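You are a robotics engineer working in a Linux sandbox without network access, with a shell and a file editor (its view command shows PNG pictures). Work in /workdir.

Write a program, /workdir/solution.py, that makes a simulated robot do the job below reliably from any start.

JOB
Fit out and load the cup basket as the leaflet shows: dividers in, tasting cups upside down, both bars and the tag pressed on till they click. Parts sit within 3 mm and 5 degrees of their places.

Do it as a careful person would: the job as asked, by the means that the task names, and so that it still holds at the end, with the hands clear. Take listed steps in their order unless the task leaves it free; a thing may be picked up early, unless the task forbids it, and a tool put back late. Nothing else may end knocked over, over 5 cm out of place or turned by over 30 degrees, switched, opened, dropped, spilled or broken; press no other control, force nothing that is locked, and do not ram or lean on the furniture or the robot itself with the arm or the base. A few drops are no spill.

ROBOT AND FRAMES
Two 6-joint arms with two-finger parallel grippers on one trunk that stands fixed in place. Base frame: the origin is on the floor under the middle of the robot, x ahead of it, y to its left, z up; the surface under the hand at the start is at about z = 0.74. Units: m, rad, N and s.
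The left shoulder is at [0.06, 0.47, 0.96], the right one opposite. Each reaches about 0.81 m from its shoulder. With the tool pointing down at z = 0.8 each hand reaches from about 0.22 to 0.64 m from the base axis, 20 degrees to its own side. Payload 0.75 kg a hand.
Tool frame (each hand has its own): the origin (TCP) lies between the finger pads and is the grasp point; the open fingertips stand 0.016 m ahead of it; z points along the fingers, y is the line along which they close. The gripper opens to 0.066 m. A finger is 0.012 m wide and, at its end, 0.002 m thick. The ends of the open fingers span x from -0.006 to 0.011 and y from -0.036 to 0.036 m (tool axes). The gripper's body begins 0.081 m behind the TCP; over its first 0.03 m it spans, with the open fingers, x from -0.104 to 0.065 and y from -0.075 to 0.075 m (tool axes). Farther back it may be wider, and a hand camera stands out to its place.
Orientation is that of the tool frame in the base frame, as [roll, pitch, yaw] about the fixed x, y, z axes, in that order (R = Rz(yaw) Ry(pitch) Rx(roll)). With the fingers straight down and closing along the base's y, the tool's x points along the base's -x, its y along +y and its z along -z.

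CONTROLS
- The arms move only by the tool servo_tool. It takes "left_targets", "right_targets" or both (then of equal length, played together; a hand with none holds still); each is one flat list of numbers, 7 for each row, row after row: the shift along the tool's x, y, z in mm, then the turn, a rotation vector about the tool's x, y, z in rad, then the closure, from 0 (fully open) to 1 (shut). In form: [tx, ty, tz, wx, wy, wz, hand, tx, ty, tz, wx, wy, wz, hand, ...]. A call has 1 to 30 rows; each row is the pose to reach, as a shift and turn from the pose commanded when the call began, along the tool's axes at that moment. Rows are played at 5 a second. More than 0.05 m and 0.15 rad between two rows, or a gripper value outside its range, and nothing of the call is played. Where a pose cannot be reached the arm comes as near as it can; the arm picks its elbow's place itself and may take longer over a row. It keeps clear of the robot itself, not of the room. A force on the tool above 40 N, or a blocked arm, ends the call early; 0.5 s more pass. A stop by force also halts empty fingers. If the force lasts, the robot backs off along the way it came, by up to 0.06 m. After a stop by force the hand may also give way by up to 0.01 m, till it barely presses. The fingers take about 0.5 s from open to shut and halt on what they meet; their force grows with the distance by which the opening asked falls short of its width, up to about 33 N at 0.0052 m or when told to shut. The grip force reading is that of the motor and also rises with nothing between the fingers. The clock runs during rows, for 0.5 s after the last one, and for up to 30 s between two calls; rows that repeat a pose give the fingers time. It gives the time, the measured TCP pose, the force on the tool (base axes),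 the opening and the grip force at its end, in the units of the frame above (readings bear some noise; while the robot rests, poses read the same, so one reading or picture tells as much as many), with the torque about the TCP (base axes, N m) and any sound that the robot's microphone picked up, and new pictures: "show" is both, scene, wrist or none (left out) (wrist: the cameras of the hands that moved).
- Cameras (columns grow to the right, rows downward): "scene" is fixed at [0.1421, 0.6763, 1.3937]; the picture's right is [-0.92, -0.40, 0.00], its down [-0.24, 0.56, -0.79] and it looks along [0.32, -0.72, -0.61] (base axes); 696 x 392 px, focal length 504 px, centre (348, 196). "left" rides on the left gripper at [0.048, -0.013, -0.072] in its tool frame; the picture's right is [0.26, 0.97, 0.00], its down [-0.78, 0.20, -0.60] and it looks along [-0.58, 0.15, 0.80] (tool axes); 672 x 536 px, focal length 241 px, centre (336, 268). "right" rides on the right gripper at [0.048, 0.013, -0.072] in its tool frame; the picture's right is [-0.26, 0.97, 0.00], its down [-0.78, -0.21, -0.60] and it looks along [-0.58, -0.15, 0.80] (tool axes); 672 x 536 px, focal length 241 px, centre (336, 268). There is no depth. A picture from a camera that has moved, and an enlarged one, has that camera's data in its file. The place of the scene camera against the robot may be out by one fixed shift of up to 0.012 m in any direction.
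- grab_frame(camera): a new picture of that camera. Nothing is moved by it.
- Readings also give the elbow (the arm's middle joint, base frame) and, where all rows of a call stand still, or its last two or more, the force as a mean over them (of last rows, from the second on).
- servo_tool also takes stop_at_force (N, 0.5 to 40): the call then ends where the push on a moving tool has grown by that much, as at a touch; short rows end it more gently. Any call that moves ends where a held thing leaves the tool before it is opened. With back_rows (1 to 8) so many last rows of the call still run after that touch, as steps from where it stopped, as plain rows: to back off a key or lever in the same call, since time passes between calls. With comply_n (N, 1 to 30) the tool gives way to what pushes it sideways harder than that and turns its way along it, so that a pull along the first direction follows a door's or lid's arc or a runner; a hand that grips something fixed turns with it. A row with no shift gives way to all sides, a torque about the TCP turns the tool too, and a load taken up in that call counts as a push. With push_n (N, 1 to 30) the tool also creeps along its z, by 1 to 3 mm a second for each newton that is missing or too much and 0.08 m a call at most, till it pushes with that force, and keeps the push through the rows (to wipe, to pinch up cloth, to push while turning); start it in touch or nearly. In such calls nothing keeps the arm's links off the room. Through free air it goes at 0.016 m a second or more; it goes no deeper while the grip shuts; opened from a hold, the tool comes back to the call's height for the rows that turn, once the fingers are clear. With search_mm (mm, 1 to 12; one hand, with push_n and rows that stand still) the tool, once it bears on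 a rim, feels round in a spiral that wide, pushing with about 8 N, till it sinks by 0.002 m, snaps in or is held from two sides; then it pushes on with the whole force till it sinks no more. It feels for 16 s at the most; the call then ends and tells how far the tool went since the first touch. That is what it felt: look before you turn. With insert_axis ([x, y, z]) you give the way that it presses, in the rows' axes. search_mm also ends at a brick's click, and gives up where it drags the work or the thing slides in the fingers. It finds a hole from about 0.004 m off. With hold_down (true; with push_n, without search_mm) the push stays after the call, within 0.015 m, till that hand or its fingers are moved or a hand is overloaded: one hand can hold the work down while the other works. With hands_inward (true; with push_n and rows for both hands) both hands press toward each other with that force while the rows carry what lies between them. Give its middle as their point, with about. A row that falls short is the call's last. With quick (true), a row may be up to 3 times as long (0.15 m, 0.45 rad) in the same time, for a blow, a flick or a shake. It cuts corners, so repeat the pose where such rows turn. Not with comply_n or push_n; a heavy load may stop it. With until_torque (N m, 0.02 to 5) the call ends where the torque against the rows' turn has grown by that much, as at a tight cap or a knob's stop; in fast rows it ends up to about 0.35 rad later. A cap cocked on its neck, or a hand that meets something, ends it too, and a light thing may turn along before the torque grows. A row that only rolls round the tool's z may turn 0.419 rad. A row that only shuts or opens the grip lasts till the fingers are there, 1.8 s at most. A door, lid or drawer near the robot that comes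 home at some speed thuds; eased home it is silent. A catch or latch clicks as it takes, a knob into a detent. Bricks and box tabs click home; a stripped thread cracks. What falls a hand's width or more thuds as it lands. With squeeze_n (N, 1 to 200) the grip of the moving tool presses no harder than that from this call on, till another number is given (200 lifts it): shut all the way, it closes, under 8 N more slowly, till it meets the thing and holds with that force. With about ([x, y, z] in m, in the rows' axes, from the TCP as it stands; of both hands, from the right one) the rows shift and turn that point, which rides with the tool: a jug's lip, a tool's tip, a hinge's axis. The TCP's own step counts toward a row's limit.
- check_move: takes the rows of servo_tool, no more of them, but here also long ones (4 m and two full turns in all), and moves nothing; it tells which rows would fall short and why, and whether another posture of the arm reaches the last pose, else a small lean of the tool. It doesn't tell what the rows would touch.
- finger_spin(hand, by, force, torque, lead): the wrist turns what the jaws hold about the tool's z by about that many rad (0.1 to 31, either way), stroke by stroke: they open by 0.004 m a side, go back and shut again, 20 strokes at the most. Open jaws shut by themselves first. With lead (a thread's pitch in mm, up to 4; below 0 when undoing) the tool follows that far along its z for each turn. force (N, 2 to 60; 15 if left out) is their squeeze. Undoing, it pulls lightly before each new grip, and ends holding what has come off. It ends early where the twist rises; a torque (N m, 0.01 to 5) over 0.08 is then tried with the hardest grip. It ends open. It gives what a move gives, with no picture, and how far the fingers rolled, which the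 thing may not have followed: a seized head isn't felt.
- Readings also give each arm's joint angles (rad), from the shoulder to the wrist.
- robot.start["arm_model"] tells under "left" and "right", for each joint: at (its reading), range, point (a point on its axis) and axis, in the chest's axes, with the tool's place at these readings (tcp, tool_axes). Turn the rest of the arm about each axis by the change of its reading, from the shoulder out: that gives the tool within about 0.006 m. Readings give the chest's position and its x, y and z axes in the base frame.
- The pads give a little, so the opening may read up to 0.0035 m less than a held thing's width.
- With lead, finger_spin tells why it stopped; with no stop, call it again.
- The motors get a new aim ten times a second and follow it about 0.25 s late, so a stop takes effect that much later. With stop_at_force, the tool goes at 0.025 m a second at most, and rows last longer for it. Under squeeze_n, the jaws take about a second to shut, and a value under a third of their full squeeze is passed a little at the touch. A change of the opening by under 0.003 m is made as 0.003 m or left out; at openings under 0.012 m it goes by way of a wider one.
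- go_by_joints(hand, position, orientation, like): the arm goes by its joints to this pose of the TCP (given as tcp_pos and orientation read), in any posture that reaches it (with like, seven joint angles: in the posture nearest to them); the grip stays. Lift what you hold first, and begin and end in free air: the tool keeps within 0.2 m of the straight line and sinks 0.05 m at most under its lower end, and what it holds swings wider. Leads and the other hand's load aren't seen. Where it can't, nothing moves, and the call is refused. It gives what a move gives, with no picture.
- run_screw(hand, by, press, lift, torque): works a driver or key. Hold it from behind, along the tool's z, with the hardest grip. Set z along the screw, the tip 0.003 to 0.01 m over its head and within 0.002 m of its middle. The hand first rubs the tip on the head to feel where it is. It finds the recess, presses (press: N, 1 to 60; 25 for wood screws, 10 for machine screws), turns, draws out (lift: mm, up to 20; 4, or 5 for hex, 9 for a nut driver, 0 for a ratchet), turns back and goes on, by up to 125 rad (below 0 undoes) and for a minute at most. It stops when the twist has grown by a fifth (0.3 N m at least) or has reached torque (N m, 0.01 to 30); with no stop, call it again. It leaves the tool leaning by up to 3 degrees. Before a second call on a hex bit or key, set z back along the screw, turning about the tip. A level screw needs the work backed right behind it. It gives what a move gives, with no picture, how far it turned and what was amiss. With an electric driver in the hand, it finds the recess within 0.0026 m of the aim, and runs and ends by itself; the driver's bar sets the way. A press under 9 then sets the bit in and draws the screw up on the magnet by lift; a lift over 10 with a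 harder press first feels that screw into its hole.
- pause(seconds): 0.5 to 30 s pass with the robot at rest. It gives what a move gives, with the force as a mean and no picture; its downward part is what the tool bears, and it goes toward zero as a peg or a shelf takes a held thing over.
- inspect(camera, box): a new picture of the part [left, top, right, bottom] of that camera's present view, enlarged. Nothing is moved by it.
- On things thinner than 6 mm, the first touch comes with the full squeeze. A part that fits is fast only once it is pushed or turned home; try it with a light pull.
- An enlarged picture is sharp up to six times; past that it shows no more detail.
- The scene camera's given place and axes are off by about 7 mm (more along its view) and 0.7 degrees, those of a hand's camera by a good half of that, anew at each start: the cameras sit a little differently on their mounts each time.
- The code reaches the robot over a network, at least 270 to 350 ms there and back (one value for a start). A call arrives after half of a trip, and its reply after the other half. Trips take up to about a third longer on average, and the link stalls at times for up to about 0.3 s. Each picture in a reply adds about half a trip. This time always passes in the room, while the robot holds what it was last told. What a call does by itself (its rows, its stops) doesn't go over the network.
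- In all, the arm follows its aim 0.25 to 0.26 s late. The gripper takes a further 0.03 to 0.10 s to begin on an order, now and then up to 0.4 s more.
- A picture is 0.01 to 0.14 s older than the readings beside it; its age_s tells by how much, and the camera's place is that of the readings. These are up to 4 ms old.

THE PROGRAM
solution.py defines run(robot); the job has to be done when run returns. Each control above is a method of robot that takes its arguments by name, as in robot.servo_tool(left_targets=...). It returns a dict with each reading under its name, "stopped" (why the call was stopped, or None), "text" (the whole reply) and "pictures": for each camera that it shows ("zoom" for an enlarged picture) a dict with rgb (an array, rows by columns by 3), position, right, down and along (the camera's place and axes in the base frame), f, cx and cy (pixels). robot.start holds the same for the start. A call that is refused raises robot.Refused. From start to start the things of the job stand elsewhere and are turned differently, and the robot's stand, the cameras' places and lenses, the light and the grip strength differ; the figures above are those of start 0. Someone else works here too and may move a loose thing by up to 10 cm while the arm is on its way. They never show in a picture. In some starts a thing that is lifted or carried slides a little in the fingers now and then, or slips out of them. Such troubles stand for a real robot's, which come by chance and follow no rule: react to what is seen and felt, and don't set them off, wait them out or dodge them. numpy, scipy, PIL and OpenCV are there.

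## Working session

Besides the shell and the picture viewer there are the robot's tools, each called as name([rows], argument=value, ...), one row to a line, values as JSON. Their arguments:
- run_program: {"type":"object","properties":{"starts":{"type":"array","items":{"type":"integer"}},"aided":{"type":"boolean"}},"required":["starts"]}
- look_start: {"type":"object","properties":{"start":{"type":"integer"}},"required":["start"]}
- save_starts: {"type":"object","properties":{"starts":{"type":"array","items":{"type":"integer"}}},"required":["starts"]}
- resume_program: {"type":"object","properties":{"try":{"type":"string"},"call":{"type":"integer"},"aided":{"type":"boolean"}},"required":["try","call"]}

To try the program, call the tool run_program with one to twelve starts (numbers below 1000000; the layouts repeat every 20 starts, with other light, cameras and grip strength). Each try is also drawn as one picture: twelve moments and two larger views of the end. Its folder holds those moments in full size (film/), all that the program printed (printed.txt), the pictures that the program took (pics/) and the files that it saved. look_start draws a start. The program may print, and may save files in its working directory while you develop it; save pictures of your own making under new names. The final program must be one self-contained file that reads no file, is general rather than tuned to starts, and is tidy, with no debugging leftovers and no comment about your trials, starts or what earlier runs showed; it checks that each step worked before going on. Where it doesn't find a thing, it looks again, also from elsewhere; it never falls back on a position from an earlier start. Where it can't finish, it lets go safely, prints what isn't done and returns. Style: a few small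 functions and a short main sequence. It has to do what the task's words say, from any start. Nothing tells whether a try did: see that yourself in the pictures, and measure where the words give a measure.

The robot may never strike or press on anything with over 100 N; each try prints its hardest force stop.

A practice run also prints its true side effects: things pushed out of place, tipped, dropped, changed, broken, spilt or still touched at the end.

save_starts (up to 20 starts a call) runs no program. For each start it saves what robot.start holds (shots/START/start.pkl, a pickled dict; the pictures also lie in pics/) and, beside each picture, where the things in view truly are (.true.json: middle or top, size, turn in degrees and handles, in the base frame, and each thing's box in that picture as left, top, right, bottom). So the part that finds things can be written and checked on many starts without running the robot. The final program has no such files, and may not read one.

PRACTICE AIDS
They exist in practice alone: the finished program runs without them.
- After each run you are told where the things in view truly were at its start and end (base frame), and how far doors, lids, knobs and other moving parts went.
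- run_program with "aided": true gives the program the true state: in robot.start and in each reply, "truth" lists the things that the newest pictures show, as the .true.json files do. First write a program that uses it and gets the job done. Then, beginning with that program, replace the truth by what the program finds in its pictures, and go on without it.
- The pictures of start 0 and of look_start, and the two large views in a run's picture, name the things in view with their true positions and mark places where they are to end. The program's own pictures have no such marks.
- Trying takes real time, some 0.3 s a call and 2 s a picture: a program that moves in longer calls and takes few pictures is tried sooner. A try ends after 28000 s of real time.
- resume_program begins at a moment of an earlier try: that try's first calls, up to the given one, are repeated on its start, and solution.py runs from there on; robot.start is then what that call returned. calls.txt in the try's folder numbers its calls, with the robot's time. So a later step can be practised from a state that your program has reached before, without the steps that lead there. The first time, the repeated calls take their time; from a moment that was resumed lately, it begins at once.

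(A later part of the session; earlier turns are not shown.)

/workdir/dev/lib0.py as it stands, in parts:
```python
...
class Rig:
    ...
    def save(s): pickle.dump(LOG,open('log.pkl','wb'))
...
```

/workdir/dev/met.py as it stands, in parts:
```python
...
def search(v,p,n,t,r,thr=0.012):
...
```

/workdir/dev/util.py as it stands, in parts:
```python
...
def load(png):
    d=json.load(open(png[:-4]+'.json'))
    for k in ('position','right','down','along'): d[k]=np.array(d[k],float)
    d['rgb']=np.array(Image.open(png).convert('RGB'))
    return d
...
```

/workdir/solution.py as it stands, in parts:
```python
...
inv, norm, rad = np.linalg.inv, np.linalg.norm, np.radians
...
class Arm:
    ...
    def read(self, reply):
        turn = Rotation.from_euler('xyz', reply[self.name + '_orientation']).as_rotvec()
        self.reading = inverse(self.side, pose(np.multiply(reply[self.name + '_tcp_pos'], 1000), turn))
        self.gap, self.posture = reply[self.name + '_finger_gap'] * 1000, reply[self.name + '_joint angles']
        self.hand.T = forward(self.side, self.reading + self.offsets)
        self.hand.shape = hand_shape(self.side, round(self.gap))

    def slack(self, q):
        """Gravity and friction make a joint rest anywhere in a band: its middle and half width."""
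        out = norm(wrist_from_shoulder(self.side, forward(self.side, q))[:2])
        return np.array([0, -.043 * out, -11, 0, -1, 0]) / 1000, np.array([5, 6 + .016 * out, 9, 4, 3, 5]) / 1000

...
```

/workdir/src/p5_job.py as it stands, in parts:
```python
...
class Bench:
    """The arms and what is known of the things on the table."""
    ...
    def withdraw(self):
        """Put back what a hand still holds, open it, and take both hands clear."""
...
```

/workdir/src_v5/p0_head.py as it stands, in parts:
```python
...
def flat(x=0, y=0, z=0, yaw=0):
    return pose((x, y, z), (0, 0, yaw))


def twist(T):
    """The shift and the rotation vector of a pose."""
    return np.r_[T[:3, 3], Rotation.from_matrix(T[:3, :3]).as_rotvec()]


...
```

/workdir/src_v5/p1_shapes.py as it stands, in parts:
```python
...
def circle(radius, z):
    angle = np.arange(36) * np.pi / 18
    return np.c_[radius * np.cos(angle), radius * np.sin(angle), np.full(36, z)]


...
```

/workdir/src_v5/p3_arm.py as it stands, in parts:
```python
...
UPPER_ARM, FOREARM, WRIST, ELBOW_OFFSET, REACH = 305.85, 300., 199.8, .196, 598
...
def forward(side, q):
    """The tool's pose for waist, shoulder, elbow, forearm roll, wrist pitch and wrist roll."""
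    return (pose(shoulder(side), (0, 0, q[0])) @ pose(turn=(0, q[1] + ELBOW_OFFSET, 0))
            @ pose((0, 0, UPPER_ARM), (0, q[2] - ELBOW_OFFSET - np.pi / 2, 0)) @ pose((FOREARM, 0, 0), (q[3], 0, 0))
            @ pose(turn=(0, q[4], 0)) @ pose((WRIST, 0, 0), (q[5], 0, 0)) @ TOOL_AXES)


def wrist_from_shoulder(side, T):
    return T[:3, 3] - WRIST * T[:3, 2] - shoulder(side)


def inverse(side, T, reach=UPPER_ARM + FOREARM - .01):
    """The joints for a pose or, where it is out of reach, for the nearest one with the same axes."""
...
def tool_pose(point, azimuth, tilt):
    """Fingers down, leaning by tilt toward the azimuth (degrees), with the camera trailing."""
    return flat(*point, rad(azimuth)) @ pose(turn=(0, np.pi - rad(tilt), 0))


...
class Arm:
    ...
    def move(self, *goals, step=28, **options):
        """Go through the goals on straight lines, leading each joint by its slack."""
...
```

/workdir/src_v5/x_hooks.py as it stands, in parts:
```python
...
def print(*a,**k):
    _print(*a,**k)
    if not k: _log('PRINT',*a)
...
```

```bash
cd /workdir && cat > tmp/errs.py <<'E'
import sys,pickle,glob,numpy as np
np.set_printoptions(suppress=True,linewidth=200,precision=1)
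g={}
exec(open('/workdir/solution.py').read(),g)
allv=[]
for f in sorted(glob.glob('runs/03[5-9]_*/rec.pkl')):
    rec=pickle.load(open(f,'rb'))
    for c,side,cmd,rd,F,Tq,last in rec:
        if cmd is None: continue
        mid,half=g['Arm'].slack(type('A',(),{'side':side}),rd)
        e=(cmd-rd-mid)
        Tc,Tr=g['forward'](side,cmd-mid),g['forward'](side,rd)
        d=np.linalg.norm((Tc-Tr)[:3,3]); a=np.degrees(np.linalg.norm(g['twist'](np.linalg.inv(Tc)@Tr)[3:]))
        allv.append((d,a))
        if d>16 or a>2.5:
            w=g['wrist_from_shoulder'](side,Tr)+g['shoulder'](side)
            print(f[5:16],c,side,'d %.0f a %.1f'%(d,a),'tcp',Tr[:3,3],'wrist',w,'e',e*1000,'F',F)
allv=np.array(allv); print(len(allv),np.percentile(allv,[50,90,99,99.9],axis=0))
E
python tmp/errs.py | tail -50
```

```text
035_start66 95 1 d 16 a 0.8 tcp [539.  133.3 804.9] wrist [541.9 212.1 988.5] e [  0.4  25.9   5.2  -2.8 -17.5   3.4] F [-10.6, 7.0, 12.9]
035_start66 98 1 d 17 a 0.7 tcp [540.6 132.5 805.2] wrist [543.5 211.3 988.8] e [  0.6  25.6   7.8  -6.5 -20.5   8.2] F [-14.8, 8.7, 12.7]
035_start66 101 1 d 17 a 0.8 tcp [540.8 132.4 805.3] wrist [543.3 211.6 988.7] e [  0.3  26.7   5.4  -4.7 -16.9   6.5] F [-6.6, 4.3, 12.8]
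035_start72 84 1 d 17 a 0.6 tcp [480.9  39.  805.7] wrist [404.3  33.9 990.1] e [  5.4  22.6  12.   -3.9 -30.3  -2.6] F [-10.0, 9.2, 16.4]
035_start72 90 1 d 20 a 3.1 tcp [488.4  45.7 797.6] wrist [473.2  38.4 996.7] e [ 1.6 20.4 15.9 -1.6 17.5 -3. ] F [9.2, -8.3, 6.6]
035_start72 172 1 d 24 a 2.3 tcp [489.9  24.8 811.5] wrist [392.6  28.9 986. ] e [ 12.9  23.7  20.9   4.  -12.   14.6] F [-4.2, 1.8, 11.8]
035_start72 175 1 d 24 a 2.1 tcp [492.6  26.1 810.4] wrist [409.3  32.  991.9] e [ 16.2  26.   15.7   0.6 -13.2  18.6] F [-5.7, 1.1, 13.9]
035_start72 178 1 d 24 a 3.1 tcp [492.   26.4 809.3] wrist [415.1  40.  993.2] e [14.2 27.9 13.   6.1 -5.3 38.5] F [-2.6, -2.9, 13.7]
035_start72 181 1 d 27 a 2.8 tcp [490.4  22.3 809.2] wrist [412.8  37.9 992.7] e [19.9 26.3 14.2  6.1  4.1  0.8] F [-2.8, -1.1, 7.9]
036_start87 107 -1 d 17 a 0.6 tcp [495.8 -59.8 803.5] wrist [433.1 -60.1 993.2] e [ -2.3  25.5   8.5   1.  -24.9   6.1] F [-5.1, -4.1, 16.9]
039_start15 139 1 d 21 a 1.2 tcp [512.5  28.6 805.5] wrist [416.7  21.2 980.7] e [  5.   29.1   6.7  -7.2 -19.   -4.9] F [-9.9, 9.9, 14.2]
039_start16 81 1 d 17 a 0.3 tcp [495.3 154.  801.8] wrist [456.2 156.1 997.7] e [  2.9  31.4   4.3  -2.4 -32.    0.1] F [-12.0, 7.1, 19.8]
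039_start16 610 1 d 67 a 0.5 tcp [308.4  34.6 770.3] wrist [214.2 -55.6 921.6] e [ -19.1 -103.3  -34.2   -6.1  115.2   68.5] F [-0.9, 1.7, -1.0]
039_start16 611 1 d 66 a 0.5 tcp [308.2  33.6 771.6] wrist [213.9 -56.5 922.9] e [ -18.1 -103.5  -28.8   -5.7  110.9   65.4] F [-0.2, 1.2, -1.2]
039_start16 612 1 d 63 a 0.2 tcp [329.5  53.6 798.6] wrist [352.2  81.4 995.1] e [ -19.  -107.2  -40.6   22.3  141.7  -53.4] F [1.8, -2.7, -0.6]
039_start16 614 1 d 45 a 0.8 tcp [328.9  46.5 757.2] wrist [349.6  76.5 953.7] e [-20.3 -87.2  -5.4  21.3 100.7 -47.7] F [-5.0, 9.3, 21.9]
10058 [[ 1.8  0.3]
 [ 3.4  0.5]
 [ 6.9  0.8]
 [17.3  1.5]]
```

```bash
cd /workdir && cat > src/x_short.py <<'E'

def run(robot):
    np.set_printoptions(suppress=True,linewidth=200,precision=2)
    b=Bench(robot); b.withdraw(); arm=b.arms[0]
    print({k:[j['range'] for j in v['joints']] if 'joints' in v else v for k,v in robot.start['arm_model'].items() if isinstance(v,dict)})
    T=forward(1,np.array([-1.29, 1.01, 1.07, 0.62, 1.46, 0.86]))
    def chk(rows):
        o=inv(forward(arm.side,arm.command))
        r=robot.check_move(left_targets=[float(v) for P in rows for v in (*twist(o@P),0)])
        return r['text']
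    for dz in (0,10,100):
        P=flat(z=dz)@T
        print(dz,'A',chk([flat(z=100)@P,P])); print(dz,'B',chk([flat(z=100)@P,P,P@flat(z=-9),P@flat(z=-18),flat(z=54)@P@flat(z=-18)]))
    # do it for real, well above the table
    P=flat(z=110)@T
    arm.move(flat(x=40)@P); arm.move(P)
    for k in range(4):
        o=inv(forward(1,arm.command)); goal=forward(1,arm.command)@flat(z=-25); arm.command=inverse(1,goal)
        r=robot.servo_tool(left_targets=[0,0,-12,0,0,0,0,0,0,-25,0,0,0,0,0,0,-25,0,0,0,0])
        print(k,goal[:3,3],r['left_tcp_pos'],r['stopped'],[x for x in r if x not in robot.start],r['text'].split('chest axes')[1])
E
dev/build.sh p0_head.py p1_shapes.py p2_vision.py p3_arm.py p4_bench.py p5_job.py x_short.py
```

```text
(no output)
```

run_program(starts=[16], aided=true)

```text
start 16: the program ran to its end; ended at 20 s after 14 calls; force stops 0; side effects: none; picture: runs/040_start16/film.png
truly, at the start (base frame, m): 
truly, at the end (base frame, m): 
4, 0.9998]], 'slides': [False, False, False, False, False, False, False], 'tcp': [0.3464, 0.2346, 0.0448], 'tool_axes': [[-0.9999, 0.0014, 0.0139], [0.0016, 0.9999, 0.0134], [-0.0139, 0.0134, -0.9998]]}, 'right': {'at': [0.96168, 0.5414, 0.0, 1.01631, 0.00105, 1.6064, 0.95365], 'range': [[-3.05433, 3.05433], [-1.81514, 1.22173], [0.0, 0.0], [0.03491, 3.10669], [-3.05433, 3.05433], [-1.8326, 2.19911], [-3.05433, 3.05433]], 'point': [[0.06, -0.47, -0.048], [0.06, -0.47, 0.0], [0.06, -0.47, 0.0], [0.1777, -0.3013, 0.2264], [0.2921, -0.1373, 0.229], [0.3493, -0.0553, 0.2303], [0.3478, -0.0572, 0.1256]], 'axis': [[0.0, 0.0, 1.0], [-0.8202, 0.5721, 0.0], [0.0, 0.0, 0.0], [-0.8202, 0.5721, 0.0], [0.5721, 0.8201, 0.013], [-0.8202, 0.5721, 0.0011], [-0.0138, -0.0179, -0.9997]],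 'slides': [False, False, False, False, False, False, False], 'tcp': [0.3466, -0.0589, 0.0306], 'tool_axes': [[-0.9999, -0.0072, 0.0131], [-0.0074, 0.9998, -0.0178], [-0.013, -0.0179, -0.9998]]}}
0 A left hand would fall short: row 2 (row 2: the arm would meet the robot's body; short by 0.047 m and 0.0 rad; no clear posture reaches the last pose from here; it does with the tool turned by [-0.192, 0.192, 0.0] rad about the base axes)
0 B left hand would fall short: row 2, 3, 4, 5 (row 2: the arm would meet the robot's body; short by 0.047 m and 0.0 rad; another posture of the arm reaches the last pose)
10 A left hand would fall short: row 2 (row 2: the arm would meet the robot's body; short by 0.038 m and 0.0 rad; no clear posture reaches the last pose from here; it does with the tool turned by [-0.192, 0.192, 0.0] rad about the base axes)
10 B left hand would fall short: row 2, 3, 4, 5 (row 2: the arm would meet the robot's body; short by 0.038 m and 0.0 rad; another posture of the arm reaches the last pose)
100 A every row is in reach
100 B every row is in reach
0 [295.39  18.13 914.28] [0.297, 0.0225, 0.9044] None ["left joints allow a turn about the tool's z of"] : [[1.0, 0.0, 0.0], [0.0, 1.0, 0.0], [0.0, 0.0, 1.0]]
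1 [283.39   7.64 933.54] [0.2845, 0.0122, 0.9226] None ["left joints allow a turn about the tool's z of"] : [[1.0, 0.0, 0.0], [0.0, 1.0, 0.0], [0.0, 0.0, 1.0]]
2 [271.39  -2.86 952.8 ] [0.2715, -0.0002, 0.9424] None ["left joints allow a turn about the tool's z of"] : [[1.0, 0.0, 0.0], [0.0, 1.0, 0.0], [0.0, 0.0, 1.0]]
3 [259.39 -13.35 972.05] [0.2603, -0.0108, 0.9616] None ["left joints allow a turn about the tool's z of"] : [[1.0, 0.0, 0.0], [0.0, 1.0, 0.0], [0.0, 0.0, 1.0]]
```

```bash
cd /workdir && cat > src/x_short.py <<'E'

import pickle
def run(robot):
    b=Bench(robot); b.withdraw(); arm=b.arms[0]
    def chk(rows):
        o=inv(forward(arm.side,arm.command))
        return robot.check_move(left_targets=[float(v) for P in rows for v in (*twist(o@P),0)])['text']
    r=np.random.default_rng(0); out=[]
    while len(out)<1500:
        p=(r.uniform(230,400),r.uniform(-150,480),r.uniform(750,860)); az=r.uniform(-130,130); tilt=r.uniform(-20,72)
        T=tool_pose(p,az,tilt)@flat(yaw=r.choice([0,0,np.pi,np.pi/2,-np.pi/2]))
        w=wrist_from_shoulder(1,T); q=inverse(1,T)
        if norm(w)>REACH or w[0]<60 or w[0]>230 or q[2]>2.6 or not .35<q[4]<2.1 or abs(q[3])>1.7 or abs(q[5])>2.3: continue
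        q0=q.copy(); q0[1]-=.45
        way=[forward(1,arm.command+(q0-arm.command)*k) for k in (.25,.5,.75,1)]+[forward(1,q0+(q-q0)*k) for k in (.5,1)]
        try: t=chk(way)
        except robot.Refused as e: t='REF '+str(e)
        out.append((T,q,t))
    pickle.dump(out,open('map.pkl','wb'))
E
dev/build.sh p0_head.py p1_shapes.py p2_vision.py p3_arm.py p4_bench.py p5_job.py x_short.py
```

```text
(no output)
```

run_program(starts=[16], aided=true)

```text
start 16: the program ran to its end; ended at 551 s after 1502 calls; force stops 0; side effects: none; picture: runs/041_start16/film.png
truly, at the start (base frame, m): 
truly, at the end (base frame, m):
```

```bash
cd /workdir && dev/build.sh p0_head.py p1_shapes.py p2_vision.py p3_arm.py p4_bench.py p5_job.py && cat > tmp/map.py <<'E'
import pickle,re,collections,numpy as np,cv2
np.set_printoptions(suppress=True,linewidth=200,precision=1)
g={}; exec(open('/workdir/solution.py').read(),g)
out=pickle.load(open('runs/041_start16/map.pkl','rb'))
print(collections.Counter(re.sub(r'[-0-9.]+','N',t)[:90] for T,q,t in out).most_common(8))
rows=[]
for T,q,t in out:
    m=re.search(r'row ([0-9, ]+) \(row (\d+): (.*?);',t)
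    bad=bool(m) and '6' in m.group(1) and 'body' in m.group(3)
    early=bool(m) and m.group(2)!='6'
    if m and not bad: continue
    w=g['wrist_from_shoulder'](1,T)+g['shoulder'](1)
    rows.append((bad,early,*w,*T[:3,3],*T[:3,0],*T[:3,2]))
R=np.array(rows,float); np.save('tmp/map.npy',R)
print(len(R),R[:,0].sum(),R[:,1].sum())
im=np.full((660,1100,3),255,np.uint8)
for r in R:
    c=(0,0,255) if r[0] else (0,160,0)
    cv2.circle(im,(int((r[2]-100)*2.5),int(500-r[3])),2,c,-1)
    if abs(r[3])<130: cv2.circle(im,(550+int((r[2]-100)*2.5),int((1080-r[4])*2.2)),2,c,-1)
for x in range(100,300,50):
    for o in (0,550): cv2.line(im,(o+int((x-100)*2.5),0),(o+int((x-100)*2.5),660),(200,200,200),1); cv2.putText(im,str(x),(o+int((x-100)*2.5),12),0,.4,0)
for y in range(-100,500,100): cv2.putText(im,str(y),(0,500-y),0,.4,0)
for z in range(800,1080,50): cv2.putText(im,str(z),(550,int((1080-z)*2.2)),0,.4,0)
cv2.imwrite('tmp/map.png',im)
E
python tmp/map.py
```

```text
[('every row is in reach', 1227), ("left hand would fall short: row N (row N: the arm would meet the robot's body; short by N ", 168), ('left hand would fall short: row N, N, N (row N: joint N at its end (N is at the shoulder);', 66), ('left hand would fall short: row N (row N: joint N at its end (N is at the shoulder); short', 17), ('left hand would fall short: row N, N (row N: joint N at its end (N is at the shoulder); sh', 8), ("left hand would fall short: row N, N (row N: the arm would meet the robot's body; short by", 5), ('left hand would fall short: row N, N (row N: the arm is stretched; short by N m and N rad;', 4), ('left hand would fall short: row N, N, N (row N: the arm is stretched; short by N m and N r', 2)]
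1400 173.0 5.0
```

View /workdir/tmp/map.png

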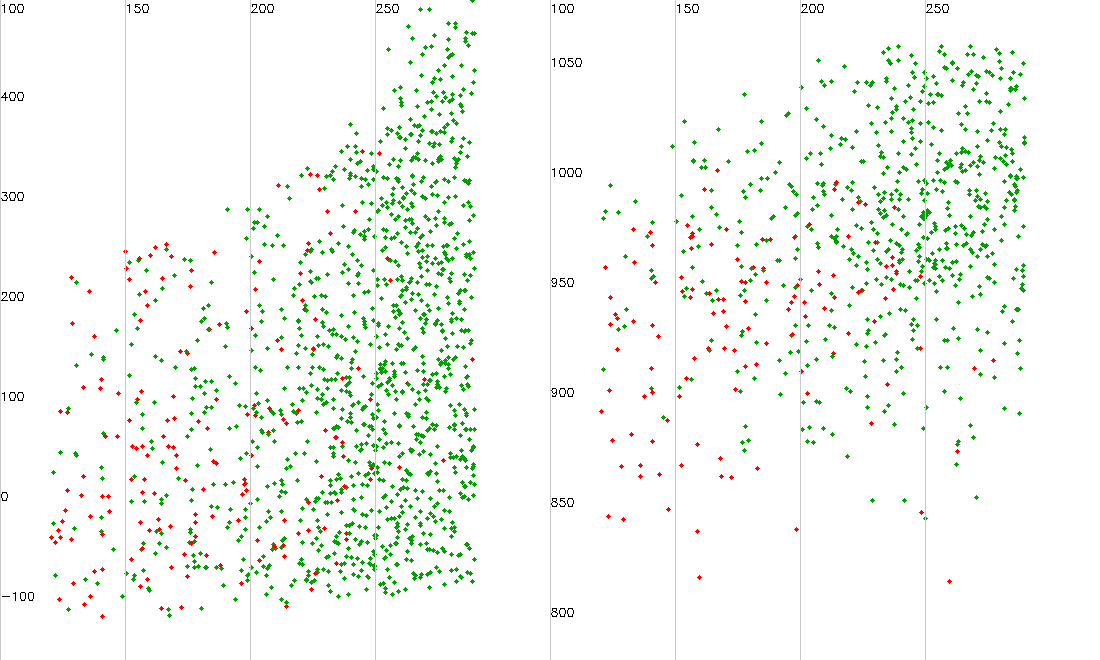

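```bash
cd /workdir && cat > tmp/map2.py <<'E'
import pickle,re,collections,numpy as np,cv2,itertools
np.set_printoptions(suppress=True,linewidth=200,precision=1)
g={}; exec(open('/workdir/solution.py').read(),g)
R=np.load('tmp/map.npy'); bad=R[:,0]>0
Ts=[]
for r in R:
    T=np.eye(4); T[:3,3]=r[5:8]; T[:3,0]=r[8:11]; T[:3,2]=r[11:14]; T[:3,1]=np.cross(T[:3,2],T[:3,0]); Ts.append(T)
pts=g['hand_shape'](1,66).points
P=np.array([g['carry'](T,pts) for T in Ts])
res=[]
for X in range(120,300,5):
    for Z in range(740,1000,5):
        d=np.maximum(P[...,0]-X,P[...,2]-Z).min(1)
        res.append((((d<0)!=bad).sum(),((d>0)&bad).sum(),X,Z))
res.sort(); print(res[:6]); print(sorted([r for r in res if r[1]<=2])[:6])
# point-wise features
best=[]
for x,y,z in itertools.product(range(-120,81,20),(0,),range(-200,21,20)):
    p=np.array([g['carry'](T,(x,y,z)) for T in Ts])
    for X in range(140,360,10):
        for Z in range(760,1000,10):
            best.append(((((p[:,0]<X)&(p[:,2]<Z))!=bad).sum(),x,z,X,Z))
best.sort(); print(best[:8])
E
python tmp/map2.py
```

```text
[(np.int64(91), np.int64(30), 180, 815), (np.int64(93), np.int64(21), 180, 820), (np.int64(94), np.int64(32), 175, 820), (np.int64(95), np.int64(18), 185, 815), (np.int64(95), np.int64(44), 170, 820), (np.int64(97), np.int64(33), 170, 825)]
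[(np.int64(161), np.int64(1), 180, 835), (np.int64(170), np.int64(2), 185, 830), (np.int64(196), np.int64(0), 180, 840), (np.int64(196), np.int64(2), 175, 845), (np.int64(200), np.int64(0), 185, 835), (np.int64(219), np.int64(0), 190, 830)]
[(np.int64(85), -20, -100, 240, 890), (np.int64(87), -20, -120, 240, 900), (np.int64(88), -20, -80, 250, 870), (np.int64(89), -20, -100, 240, 880), (np.int64(91), -20, -120, 240, 910), (np.int64(91), -20, -100, 240, 900), (np.int64(92), -20, -120, 230, 900), (np.int64(93), -20, -120, 230, 910)]
```

```bash
cd /workdir && cat >> tmp/map2.py <<'E'
im=np.full((520,1200,3),255,np.uint8)
for k,pt in enumerate([(-20,0,-100),(-104,0,-95),(0,0,0)]):
    p=np.array([g['carry'](T,pt) for T in Ts])
    for q,b in zip(p,bad):
        c=(0,0,255) if b else (0,160,0)
        cv2.circle(im,(k*400+int((q[0]-80)*1.2),int((1020-q[2])*.9)),1+int(b),c,-1)
        if q[2]<(890,900,800)[k]: cv2.circle(im,(k*400+int((q[0]-80)*1.2),int(450-q[1]*.4)),1+int(b),c,-1)
cv2.imwrite('tmp/map.png',im)
E
sed -i 's/^for X in range(120,300,5)/for X in range(180,185,5)/; s/range(-120,81,20)/range(-20,0,20)/' tmp/map2.py; python tmp/map2.py >/dev/null
```

```text
(no output)
```

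View /workdir/tmp/map.png

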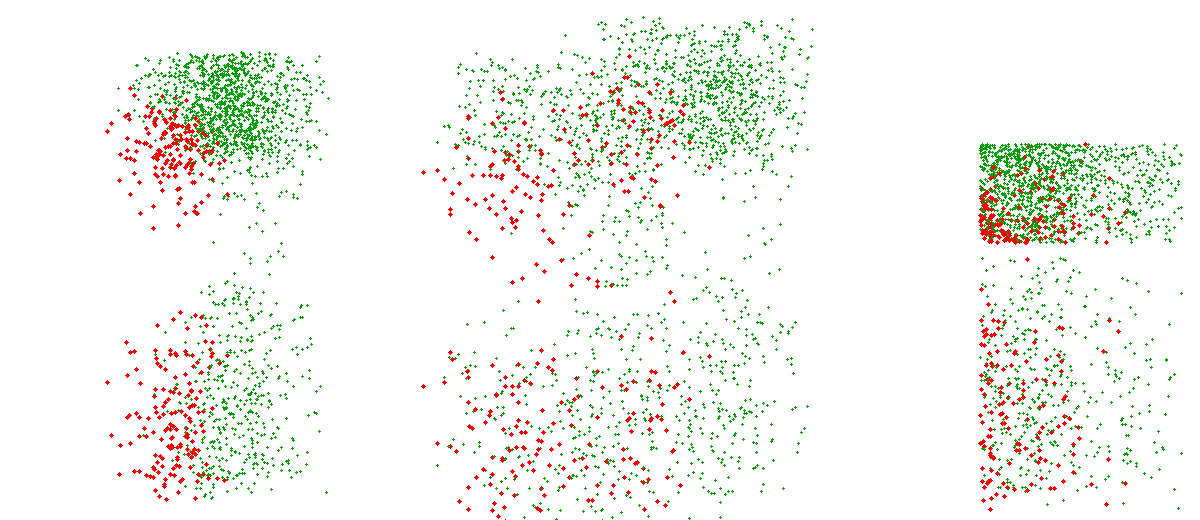

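```bash
cd /workdir && cat > tmp/map3.py <<'E'
import pickle,glob,numpy as np,itertools
from scipy.optimize import differential_evolution
np.set_printoptions(suppress=True,linewidth=200,precision=1)
g={}; exec(open('/workdir/solution.py').read(),g)
R=np.load('tmp/map.npy'); bad=R[:,0]>0
Ts=np.tile(np.eye(4),(len(R),1,1)); Ts[:,:3,3]=R[:,5:8]; Ts[:,:3,0]=R[:,8:11]; Ts[:,:3,2]=R[:,11:14]; Ts[:,:3,1]=np.cross(R[:,11:14],R[:,8:11])
def dist(Ts,p):
    x,z,X,Z=p[:4]
    c=Ts@np.array([x,0,z,1]); return np.hypot(np.maximum(c[:,0]-X,0),np.maximum(c[:,2]-Z,0))
def loss(p):
    d=dist(Ts,p)-p[4]; return np.where(bad,4*np.logaddexp(0,d/4),np.logaddexp(0,-d/4)).sum()
r=differential_evolution(loss,[(-80,40),(-200,0),(50,300),(600,900),(20,250)],seed=0,tol=1e-4); p=r.x; d=dist(Ts,p)-p[4]
print('sphere',p,'FN',(bad&(d>0)).sum(),'FP',(~bad&(d<0)).sum(),'worst',np.sort(d[bad])[-6:])
def dbox(Ts,p):
    x0,x1,y,z0,z1,X,Z=p
    pts=np.array([(a,b,c,1) for a in np.linspace(x0,x1,5) for b in np.linspace(-y,y,5) for c in np.linspace(z0,z1,3)])
    c=Ts@pts.T; return np.maximum(c[:,0]-X,c[:,2]-Z).min(1)
def loss2(p):
    d=dbox(Ts,p); return np.where(bad,2*np.logaddexp(0,d/3),np.logaddexp(0,-d/3)).sum()
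r=differential_evolution(loss2,[(-160,-20),(20,160),(20,160),(-260,-100),(-100,20),(100,260),(700,860)],seed=0,tol=1e-3,maxiter=120); p2=r.x; d=dbox(Ts,p2)
print('box',p2,'FN',(bad&(d>0)).sum(),'FP',(~bad&(d<0)).sum(),'worst',np.sort(d[bad])[-6:])
# poses really reached
A=[]
for f in sorted(glob.glob('runs/03[5-9]_*/rec.pkl')):
    for c,side,cmd,rd,F,Tq,last in pickle.load(open(f,'rb')):
        if cmd is not None: A.append((f[5:16],c,g['forward'](side,cmd)))
TT=np.array([a[2] for a in A]); d1=dist(TT,p)-p[4]; d2=dbox(TT,p2)
for i in np.argsort(d1)[:12]: print(A[i][:2],round(d1[i]),round(d2[i]),TT[i,:3,3])
E
python tmp/map3.py
```

```text
sphere [-13.7 -98.3 137.  803.3 128. ] FN 16 FP 70 worst [ 8.1  9.1 10.  12.6 15.5 17.5]
box [ -49.7   20.    34.2 -146.5  -71.2  205.7  856. ] FN 34 FP 65 worst [16.  16.1 17.5 22.1 23.7 24. ]
('039_start16', 609) -2 2 [310.4  29.7 779.7]
('039_start16', 608) -2 2 [310.4  29.7 779.7]
('039_start16', 602) 4 0 [307.6  27.8 771.3]
('039_start16', 603) 4 0 [307.6  27.8 771.3]
('039_start16', 607) 9 2 [310.3  30.4 804.8]
('039_start16', 600) 15 10 [308.1  28.  795.4]
('039_start16', 610) 31 15 [302.4  20.2 850.5]
('039_start16', 611) 31 15 [302.4  20.2 850.5]
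('036_start79', 402) 32 35 [278.5 236.1 782.5]
('036_start79', 401) 32 35 [278.5 236.1 782.5]
('039_start16', 598) 33 23 [291.   12.7 845.5]
('035_start74', 96) 35 36 [280.6 -29.6 792.2]
```

```bash
cd /workdir && grep -E 'survey|take bar|DROP|PRINT|put_down' runs/039_start1/trace.txt | cut -c1-220; awk '$1>=514 && $1<=545' runs/039_start1/log.txt | cut -c1-150; for r in runs/0*_start{21,41,61,81}; do [ -f $r/trace.txt ] && echo $r && grep -E 'take bar' $r/trace.txt; done
```

```text
[37] survey B [566.7 115.5 740. ] edge 295 RACK[378  99] TAG[313 250] BAR[687 152] BAR[613 421] CUP[523 -79] CUP[399 348] CUP[ 396 -113] CUP[531 332] CUP[636 327] CUP[665 -99]
[71] survey B [520.3  84.6 740. ] edge 295 RACK[352  98] TAG[313 250] BAR[687 151] BAR[614 422] CUP[399 347] CUP[ 396 -113] CUP[531 332] CUP[523 -78] CUP[637 328] CUP[665 -98]
[188] PRINT Trouble: the cup is no longer where it was
[204] survey B [520.4  84.7 740. ] edge 295 RACK[352  98] TAG[314 250] BAR[687 152] BAR[613 421] CUP[399 347] CUP[530 331] CUP[ 396 -114] CUP[ 541 -146] CUP[636 327]
[213] DROP CUP [ 501.8 -116.5   52.3] 20
[216] PRINT Trouble: test drop
[236] survey B [520.3  84.3 740. ] edge 295 RACK[352  98] TAG[313 249] BAR[687 151] BAR[613 421] CUP[399 347] CUP[ 487 -132] CUP[ 396 -114] CUP[531 331] CUP[636 327]
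[252] put_down [418.   -7.  768.4]
[272] put_down [387.  -7. 740.]
[336] DROP CUP [635.7 325.1  67.4] -20
[339] PRINT Trouble: test drop
[359] survey B [520.4  84.4 740. ] edge 295 RACK[352  98] TAG[313 249] BAR[687 151] BAR[613 421] CUP[399 346] CUP[530 331] CUP[675 328]
[378] put_down [410.8 245.4 768.4]
[396] put_down [636.1 327.1 740. ]
[432] DROP CUP [552.3 276.5  41.2] -20
[435] PRINT Trouble: test drop
[455] survey B [523.   79.6 740. ] edge 295 RACK[352  98] TAG[313 250] BAR[687 152] BAR[613 421] CUP[399 347] CUP[556 274]
[522] take bar [686.2 154.3] left up [0. 0. 1.] tilt 32 g -91 w 18 cost 16.6 gap 0.0
[522] PRINT Trouble: the bar is not gripped
[541] survey B [523.   79.6 740. ] edge 295 RACK[352  98] BAR[696 150] BAR[612 421] TAG[313 249]
[548] take bar [695.7 152.7] left up [0. 0. 1.] tilt 32 g -91 w 18 cost 24.3 gap 18.5
[556] put_down [483.1 231.8 740. ]
[562] take bar [486.7 230.5] left up [0. 0. 1.] tilt 16 g -36 w 18 cost 2.8 gap 16.8
[593] take bar [613.4 422.1] left up [0. 0. 1.] tilt 22 g -38 w 18 cost 4.8 gap 16.8
[594] DROP BAR [596.7 416.3  25.8] 0
[597] PRINT Trouble: test drop
[617] survey B [523.3  79.4 740. ] edge 295 RACK[352  98] BAR[598 417] TAG[313 249]
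[624] take bar [598.6 418.9] left up [0. 0. 1.] tilt 22 g -38 w 18 cost 4.8 gap 16.8
[682] PRINT Done.
[682] PRINT cpu 147
515 servo_tool right [] rows 19 tcp [ 298.  -373.8 1032.4] F [-0.4, 0.0, -0.1] gap 0.0659 0.0 stopped None 
516 servo_tool left [] rows 30 tcp [671.4 253.4 858.9] F [-1.9, 0.2, 0.7] gap 0.0659 0.1 stopped None 
517 servo_tool left [] rows 4 tcp [671.9 252.5 839.1] F [-0.4, 0.6, 0.3] gap 0.0659 0.0 stopped None 
519 servo_tool left [] rows 9 tcp [682.2 238.1 782.2] F [3.2, -0.9, -0.5] gap 0.033 0.0 stopped None 
521 servo_tool left [('stop_at_force', 25)] rows 7 tcp [683.2 237.2 761.2] F [4.1, -1.7, -0.5] gap 0.033 0.1 stopped None 
522 servo_tool left [('squeeze_n', 200)] rows 5 tcp [684.2 237.2 765.8] F [-0.1, -0.7, -0.3] gap 0.0 25.4 stopped None 
523 servo_tool left [] rows 5 tcp [682.8 237.7 763.6] F [-0.4, -0.2, 0.1] gap 0.0101 0.1 stopped None 
524 servo_tool left [] rows 10 tcp [678.  247.1 832.3] F [5.0, -0.9, -0.5] gap 0.0101 0.0 stopped None 
525 servo_tool left [] rows 5 tcp [676.6 247.7 832.3] F [-0.8, 1.1, -0.1] gap 0.0659 0.1 stopped None 
526 servo_tool left [] rows 24 tcp [ 303.1  391.7 1032.1] F [-0.4, 1.1, -0.5] gap 0.0659 0.0 stopped None 
527 go_by_joints left [('hand', 'left'), ('position', [0.3049925413913209, 0.3899762263664693, 1.0366911892602333]), ('like', [0.391, -0.396, 0.0, 2.0
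528 go_by_joints right [('hand', 'right'), ('position', [0.30002739315553817, -0.37146663335851393, 1.0374831435090295]), ('like', [0.344, -0.405, 0.0
529 servo_tool left [] rows 17 tcp [ 476.7  368.2 1048.5] F [4.3, -0.6, 1.4] gap 0.0659 0.1 stopped None 
531 servo_tool left [] rows 20 tcp [ 349.2  222.3 1049.8] F [-1.3, 1.4, -1.3] gap 0.0659 0.1 stopped None 
533 servo_tool left [] rows 21 tcp [359.3  97.9 924.9] F [-1.2, 0.6, -0.9] gap 0.0659 0.1 stopped None 
535 servo_tool left [] rows 18 tcp [ 302.8  391.3 1032.2] F [-1.5, 0.6, -0.3] gap 0.0659 0.0 stopped None 
536 servo_tool right [] rows 17 tcp [ 478.6 -229.  1045.2] F [3.3, 1.7, 1.9] gap 0.0659 0.1 stopped None 
538 servo_tool right [] rows 20 tcp [ 339.5  -87.5 1045.6] F [-2.4, -1.4, -1.4] gap 0.0659 0.1 stopped None 
540 servo_tool right [] rows 21 tcp [363.2  36.  926.2] F [0.7, 1.7, 0.3] gap 0.0659 0.1 stopped None 
542 servo_tool right [] rows 21 tcp [ 298.4 -371.2 1032.3] F [-0.5, 0.1, -1.2] gap 0.0659 0.0 stopped None 
543 servo_tool left [] rows 23 tcp [684.6 249.7 840. ] F [-6.2, 1.2, -0.1] gap 0.0659 0.0 stopped None 
545 servo_tool left [] rows 9 tcp [695.6 237.  782.6] F [-4.4, 0.7, 0.4] gap 0.034 0.0 stopped None 
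runs/027_start41
runs/029_start61
[319] take bar [686.8 153.5] left tilt 32 g -91 w 18 gap 19.1
[333] take bar [657.4 242.5] left tilt 16 g -36 w 18 gap 16.8
[366] take bar [609.3 421.4] left tilt 22 g -38 w 18 gap 16.8
[392] take bar [609.5 384.2] left tilt 22 g -38 w 18 gap 14.8
[454] take bar [565.9  88.7] left tilt 32 g -40 w 18 gap 14.8
[527] take bar [565.1  88.8] left tilt 32 g -40 w 18 gap 14.8
[603] take bar [564.3  71.2] left tilt 32 g -40 w 18 gap 15.1
[675] take bar [565.2  92.3] left tilt 32 g -40 w 18 gap 14.8
[740] take bar [568.7  93.2] left tilt 27 g -39 w 18 gap 66.1
[756] take bar [569.2  93.5] left tilt 27 g -39 w 18 gap 66.1
runs/031_start61
[395] take bar [613.6 376.4] left up [-1.  0.  0.] tilt 22 g -38 w 18 cost 4.6 gap 65.8
[401] take bar [604.7 377.7] left up [-1. -0.  0.] tilt 90 g -76 w 16 cost 13.0 gap 14.8
[414] take bar [569.7 371.8] left up [0. 0. 1.] tilt 27 g -39 w 18 cost 4.3 gap 16.8
runs/032_start61
[395] take bar [613.8 376.5] left up [-1.  0.  0.] tilt 22 g -38 w 18 cost 4.6 gap 65.8
[401] take bar [610.1 377. ] left up [-1.  0.  0.] tilt 90 g 1 w 16 cost 10.6 gap 14.8
[416] take bar [588.9 271.5] left up [0. 0. 1.] tilt 16 g -86 w 18 cost 7.0 gap 16.8
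[482] take bar [564.6  86.5] left up [ 0. -0.  1.] tilt 32 g -40 w 18 cost 4.4 gap 16.8
[549] take bar [564.1  87.2] left up [-0. -0.  1.] tilt 32 g -40 w 18 cost 4.3 gap 16.8
[608] take bar [563.4  88.1] left up [-0. -0.  1.] tilt 32 g -40 w 18 cost 4.3 gap 16.8
[675] take bar [563.1  89.6] left up [ 0. -0.  1.] tilt 32 g -40 w 18 cost 4.2 gap 16.8
[741] take bar [562.3  88.8] left up [-0. -0.  1.] tilt 32 g -40 w 18 cost 4.2 gap 16.8
[806] take bar [561.4  91.2] left up [-0. -0.  1.] tilt 32 g -40 w 18 cost 4.1 gap 16.8
[833] take bar [564.1  95.4] left up [-0. -0.  1.] tilt 27 g -39 w 18 cost 3.9 gap 16.8
runs/033_start61
[478] take bar [564.3  86.9] left up [-0. -0. -1.] tilt 168 g -79 w 18 cost 16.3 gap 65.8
[496] take bar [585.   70.2] right up [-0. -0. -1.] tilt 138 g -87 w 18 cost 11.5 gap 66.1
[530] take bar [588.8 374. ] left up [0. 0. 1.] tilt 10 g 1 w 18 cost 0.4 gap 0.0
[566] take bar [590.2 373.1] left up [0. 0. 1.] tilt 10 g 1 w 18 cost 0.4 gap 0.0
[604] take bar [593.  373.2] left up [0. 0. 1.] tilt 10 g 1 w 18 cost 0.4 gap 0.0
[639] take bar [591.6 373.7] left up [0. 0. 1.] tilt 10 g 1 w 18 cost 0.4 gap 0.0
[677] take bar [590.6 372.9] left up [0. 0. 1.] tilt 10 g 1 w 18 cost 0.4 gap 0.0
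[718] take bar [590.9 372.7] left up [0. 0. 1.] tilt 10 g 1 w 18 cost 0.4 gap 0.0
runs/034_start61
[397] take bar [610.3 392.7] left up [1. 0. 0.] tilt 22 g -38 w 18 cost 4.6 gap 65.8
[404] take bar [608.8 393.1] left up [1. 0. 0.] tilt 90 g 4 w 16 cost 11.3 gap 14.8
[418] take bar [581.4 351.8] left up [0. 0. 1.] tilt 22 g -38 w 18 cost 4.7 gap 16.8
[481] take bar [564.6  87.4] left up [ 0. -0. -1.] tilt 168 g -79 w 18 cost 16.2 gap 16.8
[497] take bar [493.3 291.3] left up [-1. -0.  0.] tilt 90 g 1 w 16 cost 12.0 gap 14.8
[510] take bar [492.6 281. ] left up [0. 0. 1.] tilt 22 g -38 w 18 cost 4.9 gap 16.8
runs/036_start81
[395] take bar [686.9 153.3] left up [0. 0. 1.] tilt 32 g -91 w 18 cost 17.5 gap 18.1
[408] take bar [476.8 287.7] left up [0. 0. 1.] tilt 10 g -19 w 18 cost 1.8 gap 16.9
[437] take bar [613.8 421.5] left up [0. 0. 1.] tilt 22 g -38 w 18 cost 4.6 gap 16.9
```

```bash
cd /workdir && grep -E 'survey|DROP|PRINT|put_down|stop' runs/039_start12/trace.txt | cut -c1-200 | sed -n 1,30p; ls runs/039_start12/film; ls runs/039_start12 | grep -v -E '^(v|ck|s[0-9b])'
```

```text
[37] survey B [511.1  19.1 741.1] edge 238 RACK[341  23] TAG[264 207] BAR[480 292] BAR[ 437 -260] CUP[348 182] CUP[ 469 -174] CUP[ 350 -162] CUP[470 194] CUP[ 545 -167] CUP[554 208]
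[146] DROP CUP [ 450.1 -182.5   58.6] 30
[149] PRINT Trouble: test drop
[169] survey B [511.8  19.4 741.1] edge 238 RACK[341  23] TAG[265 207] BAR[481 292] BAR[ 437 -260] CUP[348 183] CUP[ 351 -162] CUP[ 412 -206] CUP[471 195] CUP[555 209]
[212] DROP CUP [395.6 -95.1  75.6] 0
[215] PRINT Trouble: test drop
[235] survey B [511.9  19.4 741.1] edge 238 RACK[341  23] TAG[263 207] BAR[481 292] BAR[ 439 -260] CUP[348 183] CUP[471 195] CUP[397 -97] CUP[555 208]
[270] DROP CUP [535.7 213.7  79.9] 20
[273] PRINT Trouble: test drop
[293] survey B [511.2  19.  741.1] edge 238 RACK[341  23] TAG[264 208] BAR[ 437 -260] BAR[478 298] CUP[348 182] CUP[513 229] CUP[466 193]
[343] put_down [512.1 170.4 769.6]
[359] put_down [470.  194.5 741.1]
[366] DROP CUP [502.4 160.8 107.2] -20
[367] stop: None heard: thud, thud, thud [-0.6, 0.4, -0.9]
[369] PRINT Trouble: test drop
[389] survey B [511.9  19.3 741.1] edge 238 RACK[341  23] TAG[265 208] BAR[480 298] BAR[ 438 -260] CUP[348 182]
[426] PRINT Trouble: no cup within reach is found
[443] survey B [511.4  19.2 741.1] edge 238 RACK[341  23] TAG[265 206] BAR[479 298] BAR[ 438 -260]
[443] PRINT Trouble: no cup within reach is found
[459] survey B [511.3  19.2 741.1] edge 238 RACK[341  23] TAG[265 207] BAR[479 298] BAR[ 437 -261]
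[459] PRINT Trouble: no cup within reach is found
[475] survey B [511.3  18.7 741.1] edge 238 RACK[341  23] TAG[265 207] BAR[478 297] BAR[ 438 -261]
[475] PRINT Trouble: no cup within reach is found
[491] survey B [511.4  19.2 741.1] edge 238 RACK[341  23] TAG[265 207] BAR[479 298] BAR[ 438 -261]
[491] PRINT Trouble: no cup within reach is found
[507] survey B [512.   19.2 741.1] edge 238 RACK[341  23] TAG[265 207] BAR[479 298] BAR[ 437 -262]
[507] PRINT Trouble: no cup within reach is found
[523] survey B [511.5  18.8 741.1] edge 238 RACK[341  23] TAG[265 207] BAR[478 297] BAR[ 438 -261]
[523] PRINT Trouble: no cup within reach is found
[539] survey B [511.8  19.  741.1] edge 238 RACK[341  23] TAG[265 207] BAR[479 298] BAR[ 438 -261]
00_0s.png
01_62s.png
02_99s.png
03_182s.png
04_284s.png
05_454s.png
06_628s.png
07_871s.png
08_1079s.png
09_1338s.png
10_1576s.png
11_1874s.png
calls.txt
film
film.png
log.txt
pics
printed.txt
rec.pkl
solution.py
texts.txt
trace.txt
```

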